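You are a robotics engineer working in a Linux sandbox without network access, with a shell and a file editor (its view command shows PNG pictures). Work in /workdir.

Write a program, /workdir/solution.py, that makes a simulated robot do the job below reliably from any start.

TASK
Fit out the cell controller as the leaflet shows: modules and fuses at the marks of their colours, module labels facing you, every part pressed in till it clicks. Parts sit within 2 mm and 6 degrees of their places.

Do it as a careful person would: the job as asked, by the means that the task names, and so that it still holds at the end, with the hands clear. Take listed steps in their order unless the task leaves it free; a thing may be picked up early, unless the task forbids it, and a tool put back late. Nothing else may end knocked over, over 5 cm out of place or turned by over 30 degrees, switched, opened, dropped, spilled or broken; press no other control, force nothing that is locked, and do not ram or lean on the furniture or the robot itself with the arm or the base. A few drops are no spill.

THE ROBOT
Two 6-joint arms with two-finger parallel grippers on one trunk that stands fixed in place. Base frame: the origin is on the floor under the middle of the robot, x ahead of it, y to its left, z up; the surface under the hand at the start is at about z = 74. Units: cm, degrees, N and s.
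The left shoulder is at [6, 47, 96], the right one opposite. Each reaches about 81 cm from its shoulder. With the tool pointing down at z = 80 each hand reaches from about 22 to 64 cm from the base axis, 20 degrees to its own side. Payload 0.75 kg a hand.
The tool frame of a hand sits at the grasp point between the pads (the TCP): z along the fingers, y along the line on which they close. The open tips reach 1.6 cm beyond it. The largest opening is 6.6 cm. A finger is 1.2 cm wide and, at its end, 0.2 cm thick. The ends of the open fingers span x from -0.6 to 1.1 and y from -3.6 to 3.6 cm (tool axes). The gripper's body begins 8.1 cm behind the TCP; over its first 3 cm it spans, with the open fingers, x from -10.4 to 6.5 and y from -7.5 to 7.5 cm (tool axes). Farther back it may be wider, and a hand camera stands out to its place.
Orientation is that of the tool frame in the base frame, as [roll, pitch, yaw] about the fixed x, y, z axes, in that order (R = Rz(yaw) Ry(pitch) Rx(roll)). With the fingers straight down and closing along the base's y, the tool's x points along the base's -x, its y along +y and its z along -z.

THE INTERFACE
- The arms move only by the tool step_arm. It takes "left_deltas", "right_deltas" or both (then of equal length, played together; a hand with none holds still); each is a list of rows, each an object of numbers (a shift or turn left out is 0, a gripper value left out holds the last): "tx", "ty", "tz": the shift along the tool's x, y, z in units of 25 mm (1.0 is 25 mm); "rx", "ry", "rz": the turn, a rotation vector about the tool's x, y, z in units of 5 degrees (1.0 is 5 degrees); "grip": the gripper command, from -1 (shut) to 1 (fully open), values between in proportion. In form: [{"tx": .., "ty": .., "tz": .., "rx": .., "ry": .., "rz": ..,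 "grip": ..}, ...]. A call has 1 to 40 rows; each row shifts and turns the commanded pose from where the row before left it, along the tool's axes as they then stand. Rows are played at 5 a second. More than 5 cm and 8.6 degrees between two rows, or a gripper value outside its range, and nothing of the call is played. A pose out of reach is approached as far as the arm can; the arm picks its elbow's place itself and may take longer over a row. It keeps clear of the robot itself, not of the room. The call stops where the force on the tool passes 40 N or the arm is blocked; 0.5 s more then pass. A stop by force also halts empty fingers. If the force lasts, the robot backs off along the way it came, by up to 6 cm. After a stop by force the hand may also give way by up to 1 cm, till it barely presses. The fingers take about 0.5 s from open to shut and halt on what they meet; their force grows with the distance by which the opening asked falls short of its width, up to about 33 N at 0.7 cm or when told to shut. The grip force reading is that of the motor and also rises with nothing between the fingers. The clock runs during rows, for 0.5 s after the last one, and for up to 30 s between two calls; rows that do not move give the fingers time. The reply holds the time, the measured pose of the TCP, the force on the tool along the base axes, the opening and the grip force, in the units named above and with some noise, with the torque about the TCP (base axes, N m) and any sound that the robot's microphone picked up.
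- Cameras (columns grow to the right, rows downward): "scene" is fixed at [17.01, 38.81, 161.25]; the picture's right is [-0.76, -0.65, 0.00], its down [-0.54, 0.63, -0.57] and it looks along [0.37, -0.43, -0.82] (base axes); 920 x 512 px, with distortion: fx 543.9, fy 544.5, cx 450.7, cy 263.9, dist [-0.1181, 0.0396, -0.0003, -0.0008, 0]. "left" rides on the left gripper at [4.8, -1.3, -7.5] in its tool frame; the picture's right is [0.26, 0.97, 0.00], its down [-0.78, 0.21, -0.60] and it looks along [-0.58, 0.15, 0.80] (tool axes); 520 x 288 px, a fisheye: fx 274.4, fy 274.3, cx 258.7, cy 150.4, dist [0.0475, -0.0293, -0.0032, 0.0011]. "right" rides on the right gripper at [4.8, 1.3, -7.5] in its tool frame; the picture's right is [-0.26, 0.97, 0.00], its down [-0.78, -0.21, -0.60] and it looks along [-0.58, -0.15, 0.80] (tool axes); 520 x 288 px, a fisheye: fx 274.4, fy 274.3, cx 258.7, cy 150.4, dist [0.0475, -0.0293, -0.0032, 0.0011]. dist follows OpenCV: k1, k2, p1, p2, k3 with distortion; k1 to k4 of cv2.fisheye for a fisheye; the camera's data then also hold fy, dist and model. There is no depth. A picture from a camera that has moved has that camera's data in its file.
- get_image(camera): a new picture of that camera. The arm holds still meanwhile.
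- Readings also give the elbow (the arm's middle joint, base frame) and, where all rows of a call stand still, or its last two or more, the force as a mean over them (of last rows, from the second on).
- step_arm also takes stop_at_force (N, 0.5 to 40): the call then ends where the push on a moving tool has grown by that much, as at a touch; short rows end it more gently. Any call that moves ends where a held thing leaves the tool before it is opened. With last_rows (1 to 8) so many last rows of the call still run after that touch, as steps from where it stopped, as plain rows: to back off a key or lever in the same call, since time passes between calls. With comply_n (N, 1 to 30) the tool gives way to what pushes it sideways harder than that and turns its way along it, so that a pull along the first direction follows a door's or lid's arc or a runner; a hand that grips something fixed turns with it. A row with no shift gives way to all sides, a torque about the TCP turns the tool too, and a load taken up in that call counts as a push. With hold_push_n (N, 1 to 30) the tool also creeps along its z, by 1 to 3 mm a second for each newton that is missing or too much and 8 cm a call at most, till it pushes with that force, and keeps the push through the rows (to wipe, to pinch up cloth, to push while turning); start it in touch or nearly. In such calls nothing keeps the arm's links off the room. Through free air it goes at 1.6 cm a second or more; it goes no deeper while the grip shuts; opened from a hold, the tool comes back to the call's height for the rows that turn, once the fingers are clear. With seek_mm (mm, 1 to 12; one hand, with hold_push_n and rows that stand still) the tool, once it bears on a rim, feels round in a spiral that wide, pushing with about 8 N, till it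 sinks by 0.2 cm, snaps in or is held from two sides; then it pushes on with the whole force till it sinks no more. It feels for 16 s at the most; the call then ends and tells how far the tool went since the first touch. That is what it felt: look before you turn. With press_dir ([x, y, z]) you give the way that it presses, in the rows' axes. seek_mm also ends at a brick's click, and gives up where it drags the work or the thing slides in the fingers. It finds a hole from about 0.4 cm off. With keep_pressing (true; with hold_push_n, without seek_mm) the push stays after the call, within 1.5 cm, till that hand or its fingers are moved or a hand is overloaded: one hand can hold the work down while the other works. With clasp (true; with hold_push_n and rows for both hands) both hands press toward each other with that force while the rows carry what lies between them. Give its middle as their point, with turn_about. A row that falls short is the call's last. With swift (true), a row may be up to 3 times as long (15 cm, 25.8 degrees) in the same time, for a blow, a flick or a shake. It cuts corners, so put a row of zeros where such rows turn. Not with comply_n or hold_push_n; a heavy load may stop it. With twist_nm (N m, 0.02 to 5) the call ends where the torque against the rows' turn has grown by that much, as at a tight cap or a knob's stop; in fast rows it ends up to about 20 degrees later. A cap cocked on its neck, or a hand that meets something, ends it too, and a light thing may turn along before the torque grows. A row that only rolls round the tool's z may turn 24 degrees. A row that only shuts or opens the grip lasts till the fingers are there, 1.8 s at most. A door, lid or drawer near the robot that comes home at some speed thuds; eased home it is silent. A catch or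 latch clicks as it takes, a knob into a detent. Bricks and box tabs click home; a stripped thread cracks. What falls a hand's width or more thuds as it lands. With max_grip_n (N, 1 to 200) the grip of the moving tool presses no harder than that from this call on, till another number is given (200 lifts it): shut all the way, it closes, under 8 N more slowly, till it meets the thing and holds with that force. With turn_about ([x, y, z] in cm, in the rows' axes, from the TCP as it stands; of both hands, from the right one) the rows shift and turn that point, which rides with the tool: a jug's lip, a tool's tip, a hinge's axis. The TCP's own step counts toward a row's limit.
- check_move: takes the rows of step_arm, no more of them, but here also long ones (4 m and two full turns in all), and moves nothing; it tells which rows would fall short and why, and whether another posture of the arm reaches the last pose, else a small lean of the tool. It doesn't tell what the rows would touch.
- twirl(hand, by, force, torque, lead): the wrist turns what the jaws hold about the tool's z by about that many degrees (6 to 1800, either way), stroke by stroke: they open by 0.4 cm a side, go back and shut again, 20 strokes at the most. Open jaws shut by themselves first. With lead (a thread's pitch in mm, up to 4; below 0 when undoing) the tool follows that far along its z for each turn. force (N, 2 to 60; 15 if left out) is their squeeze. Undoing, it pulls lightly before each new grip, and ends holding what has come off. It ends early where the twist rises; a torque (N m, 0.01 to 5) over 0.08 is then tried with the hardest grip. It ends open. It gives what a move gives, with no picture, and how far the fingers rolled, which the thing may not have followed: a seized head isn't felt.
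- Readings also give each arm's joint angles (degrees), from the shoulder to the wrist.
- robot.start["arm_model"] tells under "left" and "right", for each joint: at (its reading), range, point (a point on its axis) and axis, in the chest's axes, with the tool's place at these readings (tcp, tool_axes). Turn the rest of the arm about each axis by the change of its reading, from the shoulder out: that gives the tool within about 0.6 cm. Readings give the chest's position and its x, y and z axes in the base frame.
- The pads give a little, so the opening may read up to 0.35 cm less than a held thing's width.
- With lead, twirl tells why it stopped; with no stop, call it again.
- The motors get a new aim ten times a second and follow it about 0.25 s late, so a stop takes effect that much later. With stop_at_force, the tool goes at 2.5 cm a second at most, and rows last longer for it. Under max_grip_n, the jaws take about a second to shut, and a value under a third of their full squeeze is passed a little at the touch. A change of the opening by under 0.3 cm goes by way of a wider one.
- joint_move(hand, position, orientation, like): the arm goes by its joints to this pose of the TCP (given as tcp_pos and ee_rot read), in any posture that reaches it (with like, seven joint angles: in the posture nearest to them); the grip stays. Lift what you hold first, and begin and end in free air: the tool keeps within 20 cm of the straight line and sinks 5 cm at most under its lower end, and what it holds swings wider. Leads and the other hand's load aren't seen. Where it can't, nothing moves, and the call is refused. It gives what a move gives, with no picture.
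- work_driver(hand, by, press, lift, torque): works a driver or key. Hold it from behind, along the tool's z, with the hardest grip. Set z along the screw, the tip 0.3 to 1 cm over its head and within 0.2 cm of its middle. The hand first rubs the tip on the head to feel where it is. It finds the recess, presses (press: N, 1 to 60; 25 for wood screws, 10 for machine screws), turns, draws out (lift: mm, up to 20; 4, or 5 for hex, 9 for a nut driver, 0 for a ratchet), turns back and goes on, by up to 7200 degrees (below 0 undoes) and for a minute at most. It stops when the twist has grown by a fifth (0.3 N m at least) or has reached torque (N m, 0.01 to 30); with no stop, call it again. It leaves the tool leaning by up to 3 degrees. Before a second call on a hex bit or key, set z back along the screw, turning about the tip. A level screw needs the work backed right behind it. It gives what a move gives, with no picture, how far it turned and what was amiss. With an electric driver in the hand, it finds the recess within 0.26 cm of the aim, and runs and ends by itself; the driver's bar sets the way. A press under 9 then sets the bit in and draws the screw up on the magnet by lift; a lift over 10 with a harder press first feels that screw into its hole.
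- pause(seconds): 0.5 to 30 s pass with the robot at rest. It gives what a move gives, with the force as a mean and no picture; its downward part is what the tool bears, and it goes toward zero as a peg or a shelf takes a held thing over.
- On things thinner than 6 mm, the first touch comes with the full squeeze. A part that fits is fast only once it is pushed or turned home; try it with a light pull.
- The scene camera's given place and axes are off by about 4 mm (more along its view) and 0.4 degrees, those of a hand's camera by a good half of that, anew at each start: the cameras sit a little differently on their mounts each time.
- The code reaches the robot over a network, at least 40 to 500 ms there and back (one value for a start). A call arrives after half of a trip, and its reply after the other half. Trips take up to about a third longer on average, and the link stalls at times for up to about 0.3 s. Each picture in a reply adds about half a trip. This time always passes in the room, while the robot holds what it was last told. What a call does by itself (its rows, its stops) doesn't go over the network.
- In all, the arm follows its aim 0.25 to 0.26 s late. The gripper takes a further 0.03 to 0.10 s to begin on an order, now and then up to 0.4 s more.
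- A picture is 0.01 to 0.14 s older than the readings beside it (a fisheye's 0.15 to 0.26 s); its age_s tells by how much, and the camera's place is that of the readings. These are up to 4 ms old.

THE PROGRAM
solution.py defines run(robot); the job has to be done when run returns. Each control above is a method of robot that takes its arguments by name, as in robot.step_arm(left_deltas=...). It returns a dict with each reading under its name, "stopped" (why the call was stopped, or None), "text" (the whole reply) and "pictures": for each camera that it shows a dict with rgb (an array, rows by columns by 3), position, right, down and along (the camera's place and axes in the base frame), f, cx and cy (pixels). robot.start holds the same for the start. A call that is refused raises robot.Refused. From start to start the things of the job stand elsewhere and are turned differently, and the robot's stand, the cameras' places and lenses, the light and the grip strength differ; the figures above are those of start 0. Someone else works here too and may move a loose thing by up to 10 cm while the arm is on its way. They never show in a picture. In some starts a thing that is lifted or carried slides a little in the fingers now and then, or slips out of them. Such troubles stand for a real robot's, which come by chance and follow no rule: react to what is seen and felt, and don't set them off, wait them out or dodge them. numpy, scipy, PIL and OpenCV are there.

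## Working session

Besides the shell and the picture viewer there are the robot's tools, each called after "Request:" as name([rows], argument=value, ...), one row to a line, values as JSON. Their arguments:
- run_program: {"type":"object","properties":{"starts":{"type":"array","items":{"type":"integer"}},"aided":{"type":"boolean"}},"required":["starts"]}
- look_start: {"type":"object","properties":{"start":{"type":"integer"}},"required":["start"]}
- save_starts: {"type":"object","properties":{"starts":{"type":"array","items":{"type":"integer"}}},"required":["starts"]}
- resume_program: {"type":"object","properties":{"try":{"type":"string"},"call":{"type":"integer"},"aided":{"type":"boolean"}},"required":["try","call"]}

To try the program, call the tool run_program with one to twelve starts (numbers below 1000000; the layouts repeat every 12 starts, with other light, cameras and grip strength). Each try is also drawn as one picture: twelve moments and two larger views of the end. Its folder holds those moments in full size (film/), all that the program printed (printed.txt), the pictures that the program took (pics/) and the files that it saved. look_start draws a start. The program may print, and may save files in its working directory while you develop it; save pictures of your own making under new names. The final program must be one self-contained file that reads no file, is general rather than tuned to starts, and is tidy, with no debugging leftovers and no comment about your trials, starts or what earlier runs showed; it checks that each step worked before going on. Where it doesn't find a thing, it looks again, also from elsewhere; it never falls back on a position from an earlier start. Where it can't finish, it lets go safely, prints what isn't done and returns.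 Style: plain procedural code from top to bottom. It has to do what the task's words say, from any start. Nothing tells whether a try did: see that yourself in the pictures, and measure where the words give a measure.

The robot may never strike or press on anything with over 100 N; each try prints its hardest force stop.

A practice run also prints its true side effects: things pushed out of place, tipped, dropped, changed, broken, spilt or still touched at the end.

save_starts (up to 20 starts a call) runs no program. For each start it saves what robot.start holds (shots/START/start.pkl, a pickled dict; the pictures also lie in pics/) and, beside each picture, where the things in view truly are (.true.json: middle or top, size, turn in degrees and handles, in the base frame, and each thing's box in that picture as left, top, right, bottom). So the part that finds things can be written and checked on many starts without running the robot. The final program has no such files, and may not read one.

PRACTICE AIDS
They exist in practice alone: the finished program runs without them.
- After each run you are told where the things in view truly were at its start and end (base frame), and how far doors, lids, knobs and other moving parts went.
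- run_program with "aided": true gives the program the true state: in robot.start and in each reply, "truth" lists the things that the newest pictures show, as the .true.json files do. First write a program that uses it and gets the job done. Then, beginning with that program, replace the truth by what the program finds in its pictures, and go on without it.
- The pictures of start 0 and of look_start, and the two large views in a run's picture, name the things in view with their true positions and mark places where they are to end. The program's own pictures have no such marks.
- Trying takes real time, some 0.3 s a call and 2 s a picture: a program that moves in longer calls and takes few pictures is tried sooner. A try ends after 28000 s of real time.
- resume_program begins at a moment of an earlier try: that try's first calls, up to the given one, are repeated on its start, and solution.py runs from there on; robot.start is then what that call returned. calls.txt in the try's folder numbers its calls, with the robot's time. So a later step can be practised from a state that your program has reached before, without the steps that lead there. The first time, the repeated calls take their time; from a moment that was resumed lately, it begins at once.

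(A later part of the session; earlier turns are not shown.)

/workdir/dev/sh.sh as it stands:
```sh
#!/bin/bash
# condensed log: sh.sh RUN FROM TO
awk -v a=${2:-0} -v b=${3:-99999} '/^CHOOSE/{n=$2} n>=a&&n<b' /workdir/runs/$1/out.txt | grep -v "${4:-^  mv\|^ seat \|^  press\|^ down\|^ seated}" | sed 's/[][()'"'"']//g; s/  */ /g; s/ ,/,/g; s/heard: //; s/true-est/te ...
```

```bash
cd /workdir; X="^  mv\|^ seat \|^  press\|^ seated"; dev/sh.sh 026_start48 820 960 "$X" | cut -c1-150 | head -40; echo; dev/sh.sh 026_start57 460 560 "$X" | cut -c1-150 | grep -v "^ #"| head -24; echo; dev/sh.sh 026_start54 580 660 "$X" | cut -c1-150| grep -v "^ #" | head -20
```

```text
CHOOSE 826 1751.0 17:55 blue fuse 0.0 blue, right, True, 10, 1.43, 1., 1., 0., 0., 1.95, 54.11, -36.68, 74.3, 51.41, -15.32, 75.89, 0.1
 spot 828 True 54.18 -36.4 74.26 -14.5 0.0
DROP 832 blue 53.95 -36.57 77.24
RECOVER 833
 examine 847 True 6 guess 53.59 -36.51 75.86 19.4 0.9 53.66, -36.62, 75.6, -0., -0., 1., 20.4, 0.9, np.False_, te -2.58 0.2 -2.98 tilt 0/0
SEARCH 847 blue 14 False 53.66, -36.62, 74.29, -0., -0., 1., 0.9
CHOOSE 847 1792.2 17:56 blue fuse 0.0 blue, right, True, 10, 1.43, 1., 1., 0., 0., 1.95, 53.66, -36.62, 74.29, 51.41, -15.32, 75.89, 0.1
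 spot 849 True 53.89 -36.4 74.29 -13.9 0.0
 pick 853 True 1.4 -0.12 -0. 1.9 
 hold 855 0.1 0. 0. 0. 0. 0. 0. te -5.63 -1.09 -2.27 tilt 11/11
RESULT blue fuse False snap 0
 hold 857 0.58 -1.21 0.31 0.8 0.64 1.06 -0.31 te -3.63 -1.17 -2.8 tilt 1/1
 down 862 34.87 -14.75 74.29
ASIDE 862
 examine 875 True 6 guess 34.75 -14.77 75.42 18.1 0.95 34.77, -14.88, 75.6, 0., -0., 1., 18.4, 0.88, np.False_, te -3.71 -0.22 -2.98 tilt 0/0
SEARCH 875 blue 14 False 34.77, -14.88, 74.29, 0., -0., 1., 0.88
CHOOSE 875 1864.5 17:58 blue fuse 0.0 blue, right, True, 10, 1.43, 1., 1., 0., 0., 1.95, 34.77, -14.88, 74.29, 51.41, -15.32, 75.89, 0.1
 spot 877 True 34.84 -14.65 74.3 -45.3 0.0
 pick 881 True 1.39 0.08 0. 1.85
 hold 883 0.24 0. 0. 0. 0. 0. 0. te -2.99 -0.85 -2.45 tilt 11/11
RESULT blue fuse False snap 0
 hold 885 0.58 0.29 -1.05 0.45 0.45 0.76 -0.02 te -3.69 -1.28 -3.71 tilt 0/1
 down 890 34.74 -14.71 74.29
ASIDE 890
 examine 903 True 6 guess 34.69 -14.65 75.3 18.7 0.92 34.65, -14.79, 75.6, -0., 0., 1., 18.3, 0.87, np.False_, te -3.5 -0.08 -2.98 tilt 0/0
SEARCH 903 blue 13 False 34.65, -14.79, 74.29, -0., 0., 1., 0.87
CHOOSE 903 1930.3 17:59 blue fuse 0.0 blue, right, True, 10, 1.43, 1., 1., 0., 0., 1.95, 34.65, -14.79, 74.29, 51.41, -15.32, 75.89, 0.1
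 spot 905 True 34.6 -14.55 74.29 -44.8 0.0
 pick 910 True 1.37 0.11 0. 1.79
 hold 912 0.22 0. 0. 0. 0. 0. 0. te -3.26 -0.93 -1.9 tilt 11/11
RESULT blue fuse False snap 0
 hold 914 0.34 0. 0. 0. 0. 0. 0. te -2.92 -3.28 -1.49 tilt 1/0
 down 919 34.85 -14.78 74.29
ASIDE 919
 examine 932 True 6 guess 34.77 -14.89 75.41 18.3 0.89 34.9, -14.99, 75.6, -0., 0., 1., 19.2, 0.86, np.False_, te -3.96 -1.12 -2.98 tilt 0/0
SEARCH 932 blue 13 False 34.9, -14.99, 74.29, -0., 0., 1., 0.86
CHOOSE 932 1998.1 18:00 blue fuse 0.0 blue, right, True, 10, 1.43, 1., 1., 0., 0., 1.95, 34.9, -14.99, 74.29, 51.41, -15.32, 75.89, 0.1
 spot 934 True 34.91 -14.91 74.3 -44.5 0.0
 pick 938 True 1.36 -0.22 0. 1.8 
 hold 940 0.59 -1.77 -0.22 0.33 -0.68 3.11 0.82 te -2.72 -0.8 -2.87 tilt 11/9

CHOOSE 467 1004.9 17:44 plug of the input module 15.0 plug, right, True, 40, 1.74, 1., 1., 0., 0., 1.95, 42.73, -41.24, 74.35, 58.61, -6.32, 80.95, 1.
 spot 469 True 42.66 -41.35 74.35 29.5 0.0
 pick 473 True 1.68 0.12 0. 1.89
 hold 476 0.91 1.28 0.15 -0.9 -0.02 -0.27 0.1 te 6.03 3.64 -3.68 tilt 10/10
 hold 479 0.9 0.45 0.06 -0.32 -0.07 -0.77 -0.05 te 6.57 3.57 -3.76 tilt 10/10
RESULT plug of the input module True pop, snap 1
REPRESS 496 input module snap 0
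CHOOSE 496 1085.0 17:46 plug of the drive module 15.0 plug, right, True, 20, 1.74, 1., 1., 0., 0., 1.95, 47.78, -25.93, 74.33, 58.61, -10.92, 80.95, 0
 spot 498 True 47.99 -25.88 74.34 -4.1 0.1
 pick 504 True 1.68 -0.24 0. 1.64
 hold 506 0.93 1.17 0.04 0.28 -0.28 -0.35 0.42 te 6.98 3.6 -3.81 tilt 8/9
 hold 509 0.91 0.33 -0.04 0.13 -0.04 -0.78 -0.04 te 5.98 3.43 -3.47 tilt 9/11
RESULT plug of the drive module True pop, snap 1
REPRESS 526 drive module snap 0
CHOOSE 526 1152.3 17:47 plug of the safety module 14.5 plug, right, False, 4, 1.74, 1., 1., 0.65, 0., 1.51, 44.03, -11.83, 76.81, RESCUE, 40.3
 spot 528 True 43.94 -11.63 76.83 -65.1 0.0
 pick 533 True 1.71 0.63 -0. 1.38
 hold 535 0.71 -1.99 -0.25 -0.07 -0.36 -0.03 1.04 te 6.7 1.99 -2.78 tilt 180/180
 down 540 35.8 -6.37 76.81
ASIDE 540
CHOOSE 540 1192.1 17:48 plug of the safety module 18.2 plug, right, False, 1, 1.74, 1., 1., -0.07, 0., 1.82, 35.8, -6.37, 76.81, RESCUE, 40.0
 spot 542 True 35.76 -6.39 76.88 -19.3 0.0
 pick 547 True 1.68 0.05 -0. 1.86
 hold 549 0.7 -0.41 -0.18 -1.73 0.66 -0.32 -0.44 te 7.63 1.22 -1.6 tilt 179/179

CHOOSE 588 1297.5 17:47 relay 2 0.2 relay, right, True, 20, 2.14, 1., 1., 0., 0., 2.6, 62.26, -38.54, 73.8, 50.45, -1.59, 75.4, 1.3
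 spot 591 True 62.22 -38.41 73.84 18.4 0.0
 pick 596 True 2.09 -0.05 -0. 2.51
 hold 599 0.85 -0.1 0.37 -1.08 0.15 -0.74 -0.57 te 6.41 2.55 2.49 tilt 12/12
 hold 602 0.79 0.39 0.1 -0.99 -0.3 -0.69 -0.04 te 6.84 1.88 3.96 tilt 10/11
RESULT relay 2 True snap 1
CHOOSE 615 1369.1 17:48 relay 3 0.1 None
 examine 657 True 5 guess 23.73 -16.96 74.91 29.9 0.97 23.93, -17.03, 74.87, -0., -1., -0., 40.0, 0.84, np.False_, te 6.66 1.3 2.27 tilt 90/90
SEARCH 657 relay 43 False 25.1, -15.39, 74.87, -0., -1., -0., 0.84
CHOOSE 657 1490.0 17:51 relay 3 3.3 relay, right, False, 45, 4.03, 1., 1., -0.14, -0.14, 2.02, 25.1, -15.39, 74.87, 31.69, -15.13, 75.16, 17.2
 spot 659 True 24.95 -15.37 74.87 144.8 0.0
 pick 663 True 3.98 0. 0.04 2.01
DROP 664 relay 26.02 -14.34 78.22
RECOVER 665
 examine 679 True 6 guess 23.76 -16.45 75.15 36.0 0.93 23.74, -16.38, 74.87, 0., 1., -0., 40.4, 0.85, np.False_, te 6.56 1.81 2.27 tilt 90/90
SEARCH 679 relay 13 False 25.29, -15.09, 74.87, 0., 1., -0., 0.85
```

```bash
cd /workdir; ls; wc -l src/*.py; cat mk.sh; cat src/i_insert.py
```

```text
__pycache__
dev
mk.sh
pics
runs
shots
solution.py
src
start0
v
    71 src/a_head.py
   133 src/b_shapes.py
   235 src/c_vision.py
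   177 src/d_kin.py
   313 src/e_motion.py
   235 src/f_find0.py
   214 src/f_findfallen.py
   213 src/g_plan.py
   129 src/h_handle.py
   219 src/i_insert.py
   178 src/j_main.py
  2117 total
#!/bin/bash
cd /workdir; if [ -n "$1" ]; then cat src/*.py dev/dbg.py dev/$1.py > solution.py; else cat src/*.py > solution.py; fi
(cat src/*.py dev/dbg.py) > dev/lib.py; python3 -m py_compile solution.py
# ---------------------------------------------------------------- inserting

def entry_pose(arm, kind, seat, tilt, beyond, depth):
    """A part's pose on its way into a socket, with the corner of its foot that is nearest the shoulder going first.

    `tilt` is the share of the full tilt, `beyond` how far that corner is aimed past the socket's two walls,
    and `depth` how far below the rim.
    """
    way, foot = np.array([-1, -arm['sign'], 0]), np.array([*FEET[kind], 0])
    lean = np.clip(0.26 / foot[:2], 4 * DEG, 9 * DEG)
    rotation = turn(np.array([-way[1] * lean[1], way[0] * lean[0], 0]), tilt)
    return seat @ pose(way * (foot / 2 + 0.05 + beyond) + (DEPTHS[kind] - depth) * Z, rotation) @ pose(-way * foot / 2)


def move_part(cell, arm, goal, pace, learn=False):
    """Takes the held part straight to a pose."""
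    glide(cell, arm, straight(arm, joints_of(arm), goal @ inverse(arm['held']['in_hand'])), pace, learn=learn)


def held_pose(arm):
    return tool_of(arm) @ arm['held']['in_hand']


def sunk(arm, seat):
    """How far the lowest corner of the held part's foot is below the rim."""
    kind = arm['held']['kind']
    corners = grid_points([-0.5, 0.5], [-0.5, 0.5], [0]) * [*FEET[kind], 0]
    return DEPTHS[kind] - apply(inverse(seat) @ held_pose(arm), corners)[:, 2].min()


def enter(cell, arm, seat, inside):
    """Sets a corner of the foot into the socket, draws it against the walls and rights the part."""
    kind = arm['held']['kind']
    near = entry_pose(arm, kind, seat, 1, -inside, -0.5)
    for _ in range(3):
        move_part(cell, arm, near, 0.8, learn=True)
        if np.hypot(*difference(held_pose(arm), near)[:2]) < 0.17:
            break
    move_part(cell, arm, entry_pose(arm, kind, seat, 1, -inside, 0.45), 0.3)
    touch = sunk(arm, seat)
    for tilt, beyond, depth in ((0.85, 0.15, 0.75), (0.7, 0.35, 0.85), (0.55, 0.55, 0.9)):
        move_part(cell, arm, entry_pose(arm, kind, seat, tilt, beyond, depth), 0.2)
        if sunk(arm, seat) > max(touch + 0.25, 0.3):
            break
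    move_part(cell, arm, entry_pose(arm, kind, seat, 0, beyond / 2, 0.85), 0.25)
    move_part(cell, arm, entry_pose(arm, kind, seat, 0, -0.05, 0.9), 0.25)
    if kind == 'fibre' and sunk(arm, seat) > 0.4:
        move_part(cell, arm, entry_pose(arm, kind, seat, 0, -0.05, 2.0), 0.3)


def press(cell, arm):
    """Presses the fingertips straight down, and once more and harder if nothing clicks."""
    rest = arm['command'].copy()
    lever = jacobian(arm, joints_of(arm), apply(tool_of(arm), TIP))[2] / 100
    for force in (13, 22):
        play(cell, arm, rest - np.outer([0.25, 0.5, 0.75, 1, 1, 1, 0.6, 0.3, 0], force * lever / STIFFNESS))
        if cell['sounds'][-1:] == ['snap'] or cell['sounds'][-2:] == ['snap', 'pop']:
            return


def let_go(cell, arm, gap, thing):
    """Opens the fingers where the held part stands, notes it as `thing` and takes the hand up."""
    part = arm['held']
    glide(cell, arm, [joints_of(arm)], 0.5, learn=False)
    top = apply(held_pose(arm), box_points(part['kind']))[:, 2].max()
    arm['held'] = None
    cell['things'].append(thing)
    set_opening(cell, arm, part['width'] + 2 * gap)
    lift(cell, arm, top + 2.5 - apply(tool_of(arm), TIP)[2], 0.8)


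def grip_suits(cell, arm, job):
    """Whether the part, as it lies in the fingers now, can be brought into its seat."""
    part = arm['held']
    seat = shifted(cell['plate']['pose'] @ job['seat'], (DEPTHS[job['kind']] - 0.6) * Z)
    q = joints_for(arm, seat @ inverse(part['in_hand']))
    return joint_room(arm, q) > 2 * DEG and clearance(cell, arm, q, part['width']) > -0.05


def insert(cell, arm, job, gap):
    """Puts the held part into its seat, presses it home and lets go. Tells whether it is in.

    A transceiver is let go half way down its cage, since the arm cannot follow it to the end.
    """
    kind, seat = job['kind'], cell['plate']['pose'] @ job['seat']
    carry_over(cell, arm, entry_pose(arm, kind, seat, 1, -0.25, -3.2))
    if measure_hold(cell, arm, look(cell, arm)) < 0.3 or not grip_suits(cell, arm, job):
        return False
    move_part(cell, arm, entry_pose(arm, kind, seat, 1, -0.25, -1.8), 1.0, learn=True)
    for inside, least in ((0.25, 0.3), (0.3, 0.5), (0.4, 0.5), (0.15, 0.5)):
        move_part(cell, arm, entry_pose(arm, kind, seat, 1, -inside, -1.1), 0.8, learn=True)
        view = look(cell, arm)
        seen = measure_hold(cell, arm, view) > least
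        seat = measure_seat(cell, arm, view, job)
        if not seen or not grip_suits(cell, arm, job):
            return False
        cell['sounds'] = []
        enter(cell, arm, seat, inside)
        if kind == 'fibre':
            home = sunk(arm, seat) > 0.8
        else:
            press(cell, arm)
            home = 'snap' in cell['sounds'] and sunk(arm, seat) > (0.3 if job['host'] else -0.2)
        if home and np.hypot(*difference(held_pose(arm), seat)[:2]) < 0.65:
            job['part'] = dict(kind=kind, pose=cell['plate']['pose'] @ job['seat'])
            job['doubt'] = 30.0 if kind == 'fibre' else 0.0
            let_go(cell, arm, gap, job['part'])
            return True
        lift(cell, arm, max(0, sunk(arm, seat)) + 1.8, 0.5)
    return False


def set_down(cell, arm, goal, gap):
    """Stands the held part on the bench, and gives it as it stands there."""
    carry_over(cell, arm, shifted(goal, 1.8 * Z))
    measure_hold(cell, arm, look(cell, arm))
    move_part(cell, arm, shifted(goal, 0.7 * Z), 0.8, learn=True)
    move_part(cell, arm, shifted(goal, -0.45 * Z), 0.3)
    part = dict(arm['held'], pose=pose([*held_pose(arm)[:2, 3], goal[2, 3]], goal[:3, :3]))
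    let_go(cell, arm, gap, part)
    return part


def put_aside(cell, arm):
    """Sets the held part down on the free place that the arm reaches best, and gives it as it lies there."""
    part = arm['held']
    stages, costs = staging_poses(cell, part, True)
    tools = stages @ inverse(part['in_hand'])
    costs = costs + posture_costs(cell, arm, tools) + 5 * (stages[:, 2, 2] < 0.9)
    for i in np.argsort(costs)[:min(40, np.isfinite(costs).sum())]:
        gap = widest_gap(cell, arm, tools[i], part['width'], [part])
        if gap:
            return set_down(cell, arm, stages[i], gap)
    low = pose(stages[0][:3, 3], held_pose(arm)[:3, :3])
    hanging = np.vstack([apply(low, box_points(part['kind'])), apply(low @ inverse(part['in_hand']), FINGER_POINTS)])
    return set_down(cell, arm, shifted(low, (cell['table'] + 0.3 - hanging[:, 2].min()) * Z), 0.7)


# ---------------------------------------------------------------- pressing from above

NOSE = np.array([0.1, 0, 1.55])     # where the shut fingers touch, in the tool frame


def plan_press(cell, job):
    """The arm and the tool's pose on a part for pressing it home; on a module, in front of what it carries."""
    module = job['kind'] in MODULES
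    spot = np.array([-2.55 * module, 0, SIZE[job['kind']][2]])
    rotations = [leaning(pitch * DEG, heading * DEG)
                 for pitch in range(40 if module else 15, 61, 5) for heading in range(-60, 61, 15)]
    grasps = np.array([pose(spot - R @ NOSE, R) for R in rotations])
    tools = cell['plate']['pose'] @ job['seat'] @ grasps
    costs = np.array([posture_costs(cell, arm, tools) + 0.5 * (arm is not cell['out']) for arm in cell['arms']])
    for i in np.argsort(costs, axis=None)[:np.isfinite(costs).sum()]:
        arm, tool = cell['arms'][i // len(tools)], tools[i % len(tools)]
        if clearance(cell, arm, joints_for(arm, shifted(tool, 0.8 * Z)), 0.1) > 0.3:
            return arm, grasps[i % len(tools)]
    raise RuntimeError('no arm can press the ' + job['name'])


def press_home(cell, job):
    """Presses on a part in its seat with the shut fingers, no harder than it takes to make it click."""
    arm, grasp = plan_press(cell, job)
    back = 1.0 * (job['kind'] in MODULES)
    bring_out(cell, arm)
    arm['grip'] = -0.97
    travel(cell, arm, joints_for(arm, shifted(cell['plate']['pose'] @ job['seat'] @ grasp, 3.2 * Z - 0.7 * back * X)))
    for _ in range(3):
        tool = measure_seat(cell, arm, look(cell, arm), job) @ grasp
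        if back:
            glide(cell, arm, straight(arm, joints_of(arm), shifted(tool, 1.3 * Z - 0.5 * X)), 1.0)
        settle(cell, arm, shifted(tool, 1.0 * Z - 0.1 * back * X), 0.15, 0.4)
        glide(cell, arm, straight(arm, joints_of(arm), shifted(tool, -0.05 * Z)), 0.3, learn=False)
        miss = apply(tool_of(arm), NOSE) - apply(tool, NOSE)
        on_it = np.hypot(*miss[:2]) < 0.6 and miss[2] < 1.0
        if on_it and 'snap' not in cell['sounds']:
            press(cell, arm)
        lift(cell, arm, 3.2, 0.8, back)
        if on_it or cell['sounds']:
            return


def unlatched(cell):
    """How many of the parts in their seats have not clicked in, or have come unlatched since."""
    return sum(job['part'] is not None for job in cell['jobs']) - cell['latched']


def suspect(cell, job, own):
    """Spreads the doubt that a pop raises over the part that was worked on (`own`) and those round it.

    A push on a plug or a transceiver unlatches its module, and a touch may unlatch a neighbour.
    """
    for other in cell['jobs']:
        away = np.linalg.norm((other['seat'] - job['seat'])[:2, 3])
        if other is job:
            other['doubt'] += own
        elif other['kind'] == job['host']:
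            other['doubt'] += 10
        elif other['part']:
            other['doubt'] += (1 if other['kind'] in MODULES else 0.15) / (1 + (away / 5) ** 2)


def secure(cell, accepted, presses):
    """Presses the most doubtful part, again and again, till only `accepted` parts are unlatched."""
    fitted = [job for job in cell['jobs'] if job['part']]
    for _ in range(presses):
        if unlatched(cell) <= accepted or not fitted:
            break
        job = max(fitted, key=lambda each: each['doubt'])
        cell['sounds'] = []
        job['doubt'] *= 0.25
        press_home(cell, job)
        if cell['sounds']:
            job['doubt'] *= 0.02
        if cell['sounds'].count('pop') > cell['sounds'].count('snap') or job['host'] and 'pop' in cell['sounds']:
            suspect(cell, job, 0 if job['host'] else 3)
    for job in fitted if unlatched(cell) <= 0 else ():
        job['doubt'] = 0.0
```

```bash
cd /workdir; cat src/h_handle.py; cat src/j_main.py
```

```text
# ---------------------------------------------------------------- picking up and setting down

SAFE_HEIGHT = 8.0       # over the bench, where the fingertips pass above every loose part


def review_neighbours(cell, view, part):
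    """Measures the loose things round a part anew, so that all of them share the errors of one view."""
    for thing in loose_parts(cell):
        if thing is not part and not has_fallen(thing) and np.linalg.norm(middle_of(thing) - middle_of(part)) < 10:
            others = [other for other in cell['things'] if other is not thing]
            again = refit(view, thing, others, reaches=(8, 5, 3, 2))
            if again['quality'] > 0.7 and again['count'] > 40:
                thing['pose'] = again['pose']


def spot_part(cell, view, part):
    """Tells whether a view from close by shows a loose part about where it was known to be.

    A fallen part may show poorly in one view, so one that has just been examined from all sides is trusted.
    """
    others, trusted = [thing for thing in cell['things'] if thing is not part], part.pop('examined', False)
    reach, lean = (0.3, 3 * DEG) if part.get('perched') else (1.0, 0.2 * DEG)
    move = search_edges(view, [part], others, Z, middle_of(part), np.arange(-8, 9, 4) * DEG, (X, Y), reach, 17)[1]
    again = refit(view, moved([part], move)[0], others, lean=lean)
    if again['quality'] > 0.6:
        part['pose'] = again['pose']
        review_neighbours(cell, view, part)
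    elif not trusted:
        forget(cell, part)
        note_parts(cell, view, [] if has_fallen(part) else [part['kind']], near=middle_of(part))
    return again['quality'] > 0.6 or trusted


def squared(in_hand, kind):
    """A part's pose in the hand once the pads lie flat on two of its faces."""
    middle = SIZE[kind][2] / 2 * Z
    normal = in_hand[:3, abs(in_hand[1, :3]).argmax()]
    centre = apply(in_hand, middle)
    return nudged(in_hand, np.r_[-centre[1] * Y, np.cross(normal * np.sign(normal[1]), Y)], centre)


def lift(cell, arm, height, pace=1.5, back=0.0):
    """Takes the hand up from a touch. Since a touch may linger, nothing is learnt from that."""
    goal = shifted(tool_of(arm), height * Z - back * X)
    glide(cell, arm, straight(arm, joints_of(arm), goal, 0.7), pace, learn=False)


def pick(cell, plan):
    """Takes a loose part as planned. Tells whether the hand holds it; a part that it misses is forgotten."""
    arm, part, grasp, width = plan['arm'], plan['part'], plan['grasp'], plan['width']
    part['pose'], tool = plan['start'], plan['start'] @ grasp
    tip = apply(tool, TIP)[2]
    over = apply(part['pose'], box_points(part['kind']))[:, 2].max() + 1.3 - tip
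    bring_out(cell, arm)
    arm['grip'] = min(width + 3.0, 6.6) / 3.3 - 1
    travel(cell, arm, joints_for(arm, shifted(tool, max(over + 0.7, cell['table'] + SAFE_HEIGHT - tip) * Z)))
    view = look(cell, arm)
    offset = plate_offset(cell, view, middle_of(part), loose_parts(cell)) if part.get('perched') else np.eye(4)
    if not spot_part(cell, dict(view, camera=inverse(offset) @ view['camera']), part):
        return False
    gap = widest_gap(cell, arm, part['pose'] @ grasp, width, [part], plan['brush'])
    tool = offset @ part['pose'] @ grasp
    if not gap or joint_room(arm, joints_for(arm, tool)) < 2 * DEG:
        return False
    arm['grip'] = min(width + 2 * gap, 6.6) / 3.3 - 1
    settle(cell, arm, shifted(tool, over * Z), 0.1 + 0.15 * gap, 0.4)
    forget(cell, part)
    glide(cell, arm, straight(arm, joints_of(arm), tool), 0.8, learn=False)
    if tool_of(arm)[2, 3] < tool[2, 3] + 0.6:
        settle(cell, arm, tool, 0.3, 0.2, 2)
        in_hand = squared(inverse(tool_of(arm)) @ offset @ part['pose'], part['kind'])
        set_opening(cell, arm, 0, 4)
        if width - 0.5 < arm['opening'] < width + 0.2:
            arm['held'] = dict(part, in_hand=in_hand, width=width, perched=False)
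            lift(cell, arm, 3.0, 0.8)
            return True
        set_opening(cell, arm, width + 2 * gap)
    lift(cell, arm, over + 1)
    return False


def measure_hold(cell, arm, view):
    """Measures how the held part lies in the fingers, where it may have slid. Gives the share of its edges found."""
    part, tool = arm['held'], tool_of(arm)
    part['pose'], tip, axes = tool @ part['in_hand'], apply(tool, TIP), tool[:3, :3]
    closing, sight = axes[:, 1], unit(tip - view['camera'][:3, 3])
    ways = closing, unit(np.cross(closing, sight))
    spread = np.array([0.25, 0.15, 0.25, 1.0 * DEG, 2.0 * DEG, 1.0 * DEG])

    def fit_near(move, looseness):
        angles = np.array([0, -3, 3]) * DEG
        move = search_edges(view, moved([part], move), [], closing, tip, angles, ways, 0.4, 17)[1] @ move
        return fit_edges([view], [part], cell['things'], tip, spread * looseness, (4, 3, 2, 2), move, axes)

    fits = [fit_edges([view], [part], cell['things'], tip, spread, (8, 5, 3, 2, 2), axes=axes), fit_near(np.eye(4), 1)]
    fit = max(fits, key=lambda each: each['share'])
    end_on = abs(part['pose'][:3, 2] @ sight) > 0.93        # such a view hardly tells how near the part is
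    if fit['share'] < 0.75:
        move = search_edges(view, [part], [], closing, tip, np.arange(-40, 41, 4) * DEG, axes.T[::2], 1.5, 25)[1]
        slid = fit_near(move, [3, 1, 3, 1, 6, 1])
        least = max(0.8, fit['share'] + 0.15) if fit['share'] > 0.3 else 0.6
        if slid['share'] > least and slid['count'] > fit['count']:
            fit, end_on = slid, end_on and part['kind'] not in MODULES
    if fit['share'] > 0.5:
        depth = (apply(fit['move'], tip) - tip) @ sight
        part['pose'] = shifted(fit['move'] @ part['pose'], end_on * (np.clip(depth, -0.12, 0.12) - depth) * sight)
        part['in_hand'] = inverse(tool) @ part['pose']
    return fit['share']


def carry_over(cell, arm, goal):
    """Carries the held part to a pose in free air."""
    travel(cell, arm, joints_for(arm, goal @ inverse(arm['held']['in_hand'])))


def measure_seat(cell, arm, view, job):
    """Where a seat lies as this view shows it."""
    seat = cell['plate']['pose'] @ job['seat']
    others = loose_parts(cell) + [arm['held']] * bool(arm['held'])
    move = plate_offset(cell, view, seat[:3, 3], others)
    hosts = [thing for thing in fixed_things(cell) if thing['kind'] == job['host']]
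    if hosts:
        others += moved([thing for thing in fixed_things(cell) if thing is not hosts[0]], move)
        spread = [0.07, 0.07, 0.04] + [0.5 * DEG] * 3
        fit = fit_edges([view], moved(hosts, move), others, apply(move, seat[:3, 3]), spread, (4, 3, 2))
        move = fit['move'] @ move if fit['share'] > 0.5 else move
    return move @ seat


# ---------------------------------------------------------------- the job

KINDS = ('power', 'network', 'drive', 'safety', 'holder', 'fibre', 'relay', 'plug', 'red', 'blue')


def take_stock(cell):
    """Calibrates both arms and lets each look over its half of the bench."""
    for arm in cell['arms'][::-1]:
        calibrate(cell, arm)
    for arm in cell['arms']:
        survey(cell, arm, KINDS)
    del cell['zones']['unseen']
    fence_leaflet(cell)
    cell['last_place'] = cell['plate']['pose'][:3, 3]
    if not any(lacking(cell, kind) for kind in PALE):
        for part in loose_parts(cell):
            part['shades'] = [PAINT[part['kind']][1]] * 9


def lacking(cell, kind):
    """Whether fewer parts of a kind are known to lie about than are still to be fitted."""
    return len(loose_parts(cell, kind)) < sum(job['kind'] == kind and job['part'] is None for job in cell['jobs'])


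def search(cell, kind):
    """Looks for missing parts of a kind, in any pose: round where one was last, and then all over the bench."""
    near = cell['last_place'] * [1, 1, 0] + (cell['table'] + 3) * Z
    arms = arms_by_distance(cell, near)
    rounds = [(arm, near + [-X, 7 * Y - 6 * X, -7 * Y - 6 * X]) for arm in arms]
    rounds += [(arm, survey_spots(cell, arm, shift)[i:i + 3]) for shift in (0, 5) for arm in arms for i in (0, 3, 6)]
    for arm, spots in rounds:
        views = list(filter(None, (look_at(cell, arm, spot, 28) for spot in spots)))
        for view in views:
            note_parts(cell, view, ['holder', 'fibre'] if kind == 'fibre' else [])
        while views and lacking(cell, kind):
            guess = find_fallen(cell, views, kind, near, 3)
            if guess['score'] < 0.8 or guess['quality'] < 0.4 or not examine(cell, guess):
                break
        if not lacking(cell, kind):
            return fence_leaflet(cell)
    cell['vain_searches'][kind] += 1


def choose(cell, job):
    """The plan for the next move, or None.

    It is for the part which is easiest to bring to the job's seat, unless a small part stands
    behind the backplane: the modules would bar the way to it, so it is fetched forward first.
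    """
    plate = cell['plate']['pose']
    built = dict(cell, things=[], zones=dict(cell['zones'], modules=zone(plate, [0, -11.8, 0, 7.3, 11.8, 10])))
    for later in cell['jobs'][:len(MODULES) - 1:-1] if job['kind'] in MODULES else ():
        for part in loose_parts(cell, later['kind']):
            barred = apply(inverse(plate), middle_of(part))[0] > 3 and not within_reach(built, part)
            plan = barred and plan_move(cell, part, plate @ later['seat'], direct=False)
            if plan:
                return plan
    parts = loose_parts(cell, job['kind'])
    in_the_way = [part for part in parts if part.get('perched')]
    return cheapest(plan_part(cell, part, plate @ job['seat']) for part in in_the_way or parts)


def adopt(cell, job):
    """Counts a part that has come to stand in the job's seat as fitted, though it may not have clicked."""
    seat = cell['plate']['pose'] @ job['seat']
    for part in loose_parts(cell, job['kind']):
        turns = [np.eye(4)] if job['kind'] in MODULES else [np.eye(4), FLIPS[2]]
        off = min((difference(part['pose'] @ flip, seat) for flip in turns), key=lambda d: np.linalg.norm(d[3:]))
        if np.hypot(*off[:2]) < 0.3 and off[2] < 0.5 * DEPTHS[job['kind']] and np.linalg.norm(off[3:]) < 6 * DEG:
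            forget(cell, part)
            job['part'], job['doubt'] = dict(kind=job['kind'], pose=seat), 30.0
            cell['things'].append(job['part'])
            return


def lose_track(cell, part):
    """Forgets a loose part, so that it is looked for anew, beginning where it was."""
    cell['last_place'] = middle_of(part)
    forget(cell, part)


def recover(cell):
    """After a stop: draws the hand up, and sets down what it still holds."""
    arm = cell['out']
    cell['zones'].pop('guess', None)
    if cell['stopped'] and arm:
        if arm['held']:
            cell['last_place'] = held_pose(arm)[:3, 3]
        lift(cell, arm, 5.0, 0.8)
        anchor(cell, arm)
        if arm['held'] and abs(arm['opening'] - arm['held']['width']) < 0.6:
            put_aside(cell, arm)
        arm['held'] = None
    cell['stopped'] = False


def move_once(cell, job):
    """Finds what is missing, and takes a part one leg of its way to the job's seat."""
    for kind, count in cell['vain_searches'].items():
        if lacking(cell, kind) and count < (3 if kind == job['kind'] else 1):
            search(cell, kind)
    adopt(cell, job)
    if job['part']:
        return
    plan = choose(cell, job)
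    if plan is None:
        for part in loose_parts(cell, job['kind']):
            lose_track(cell, part)
        return
    arm, gap, cell['last_place'] = plan['arm'], plan['gaps'][1], middle_of(plan['part'])
    if not pick(cell, plan):
        return
    if plan['goal'] is None:
        put_aside(cell, arm)
    elif not plan['final']:
        set_down(cell, arm, plan['goal'], gap)
    elif not insert(cell, arm, job, gap):
        lose_track(cell, put_aside(cell, arm))


def fit_part(cell, job):
    """Brings a part to its seat, in as many legs and attempts as that takes, and sees that all has clicked."""
    accepted = max(0, unlatched(cell))
    for _ in range(16):
        try:
            recover(cell)
            if job['part']:
                suspect(cell, job, 0.4 if job['kind'] in MODULES else 0.1)
                return secure(cell, accepted, 10)
            move_once(cell, job)
        except (RuntimeError, cell['robot'].Refused) as error:
            print('%s: %s' % (job['name'], error))
            cell['stopped'] = True


def work(cell):
    """Fits the parts in the leaflet's order, comes back to those that did not go in, and presses all home."""
    for job in cell['jobs'] * 2:
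        hosts = [other['part'] for other in cell['jobs'] if other['kind'] == job['host']]
        if job['part'] is None and all(hosts):
            fit_part(cell, job)
    for _ in range(3):
        try:
            recover(cell)
            secure(cell, 0, 15)
        except (RuntimeError, cell['robot'].Refused) as error:
            print('while pressing:', error)
            cell['stopped'] = True


def withdraw(cell):
    """Leaves the hands empty and clear of the work."""
    for _ in range(3):
        try:
            recover(cell)
            return park(cell, cell['out']) if cell['out'] else None
        except (RuntimeError, cell['robot'].Refused) as error:
            print('while withdrawing:', error)
            cell['stopped'] = True


def run(robot):
    cell = make_cell(robot)
    try:
        open_cell(cell)
        take_stock(cell)
        work(cell)
    except (RuntimeError, robot.Refused) as error:
        print('gave up:', error)
        cell['stopped'] = True
    withdraw(cell)
    for job in cell['jobs']:
        if job['part'] is None:
            print('not fitted:', job['name'])
    if unlatched(cell) > 0:
        print('parts in their seats that were not heard to click:', unlatched(cell))
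```

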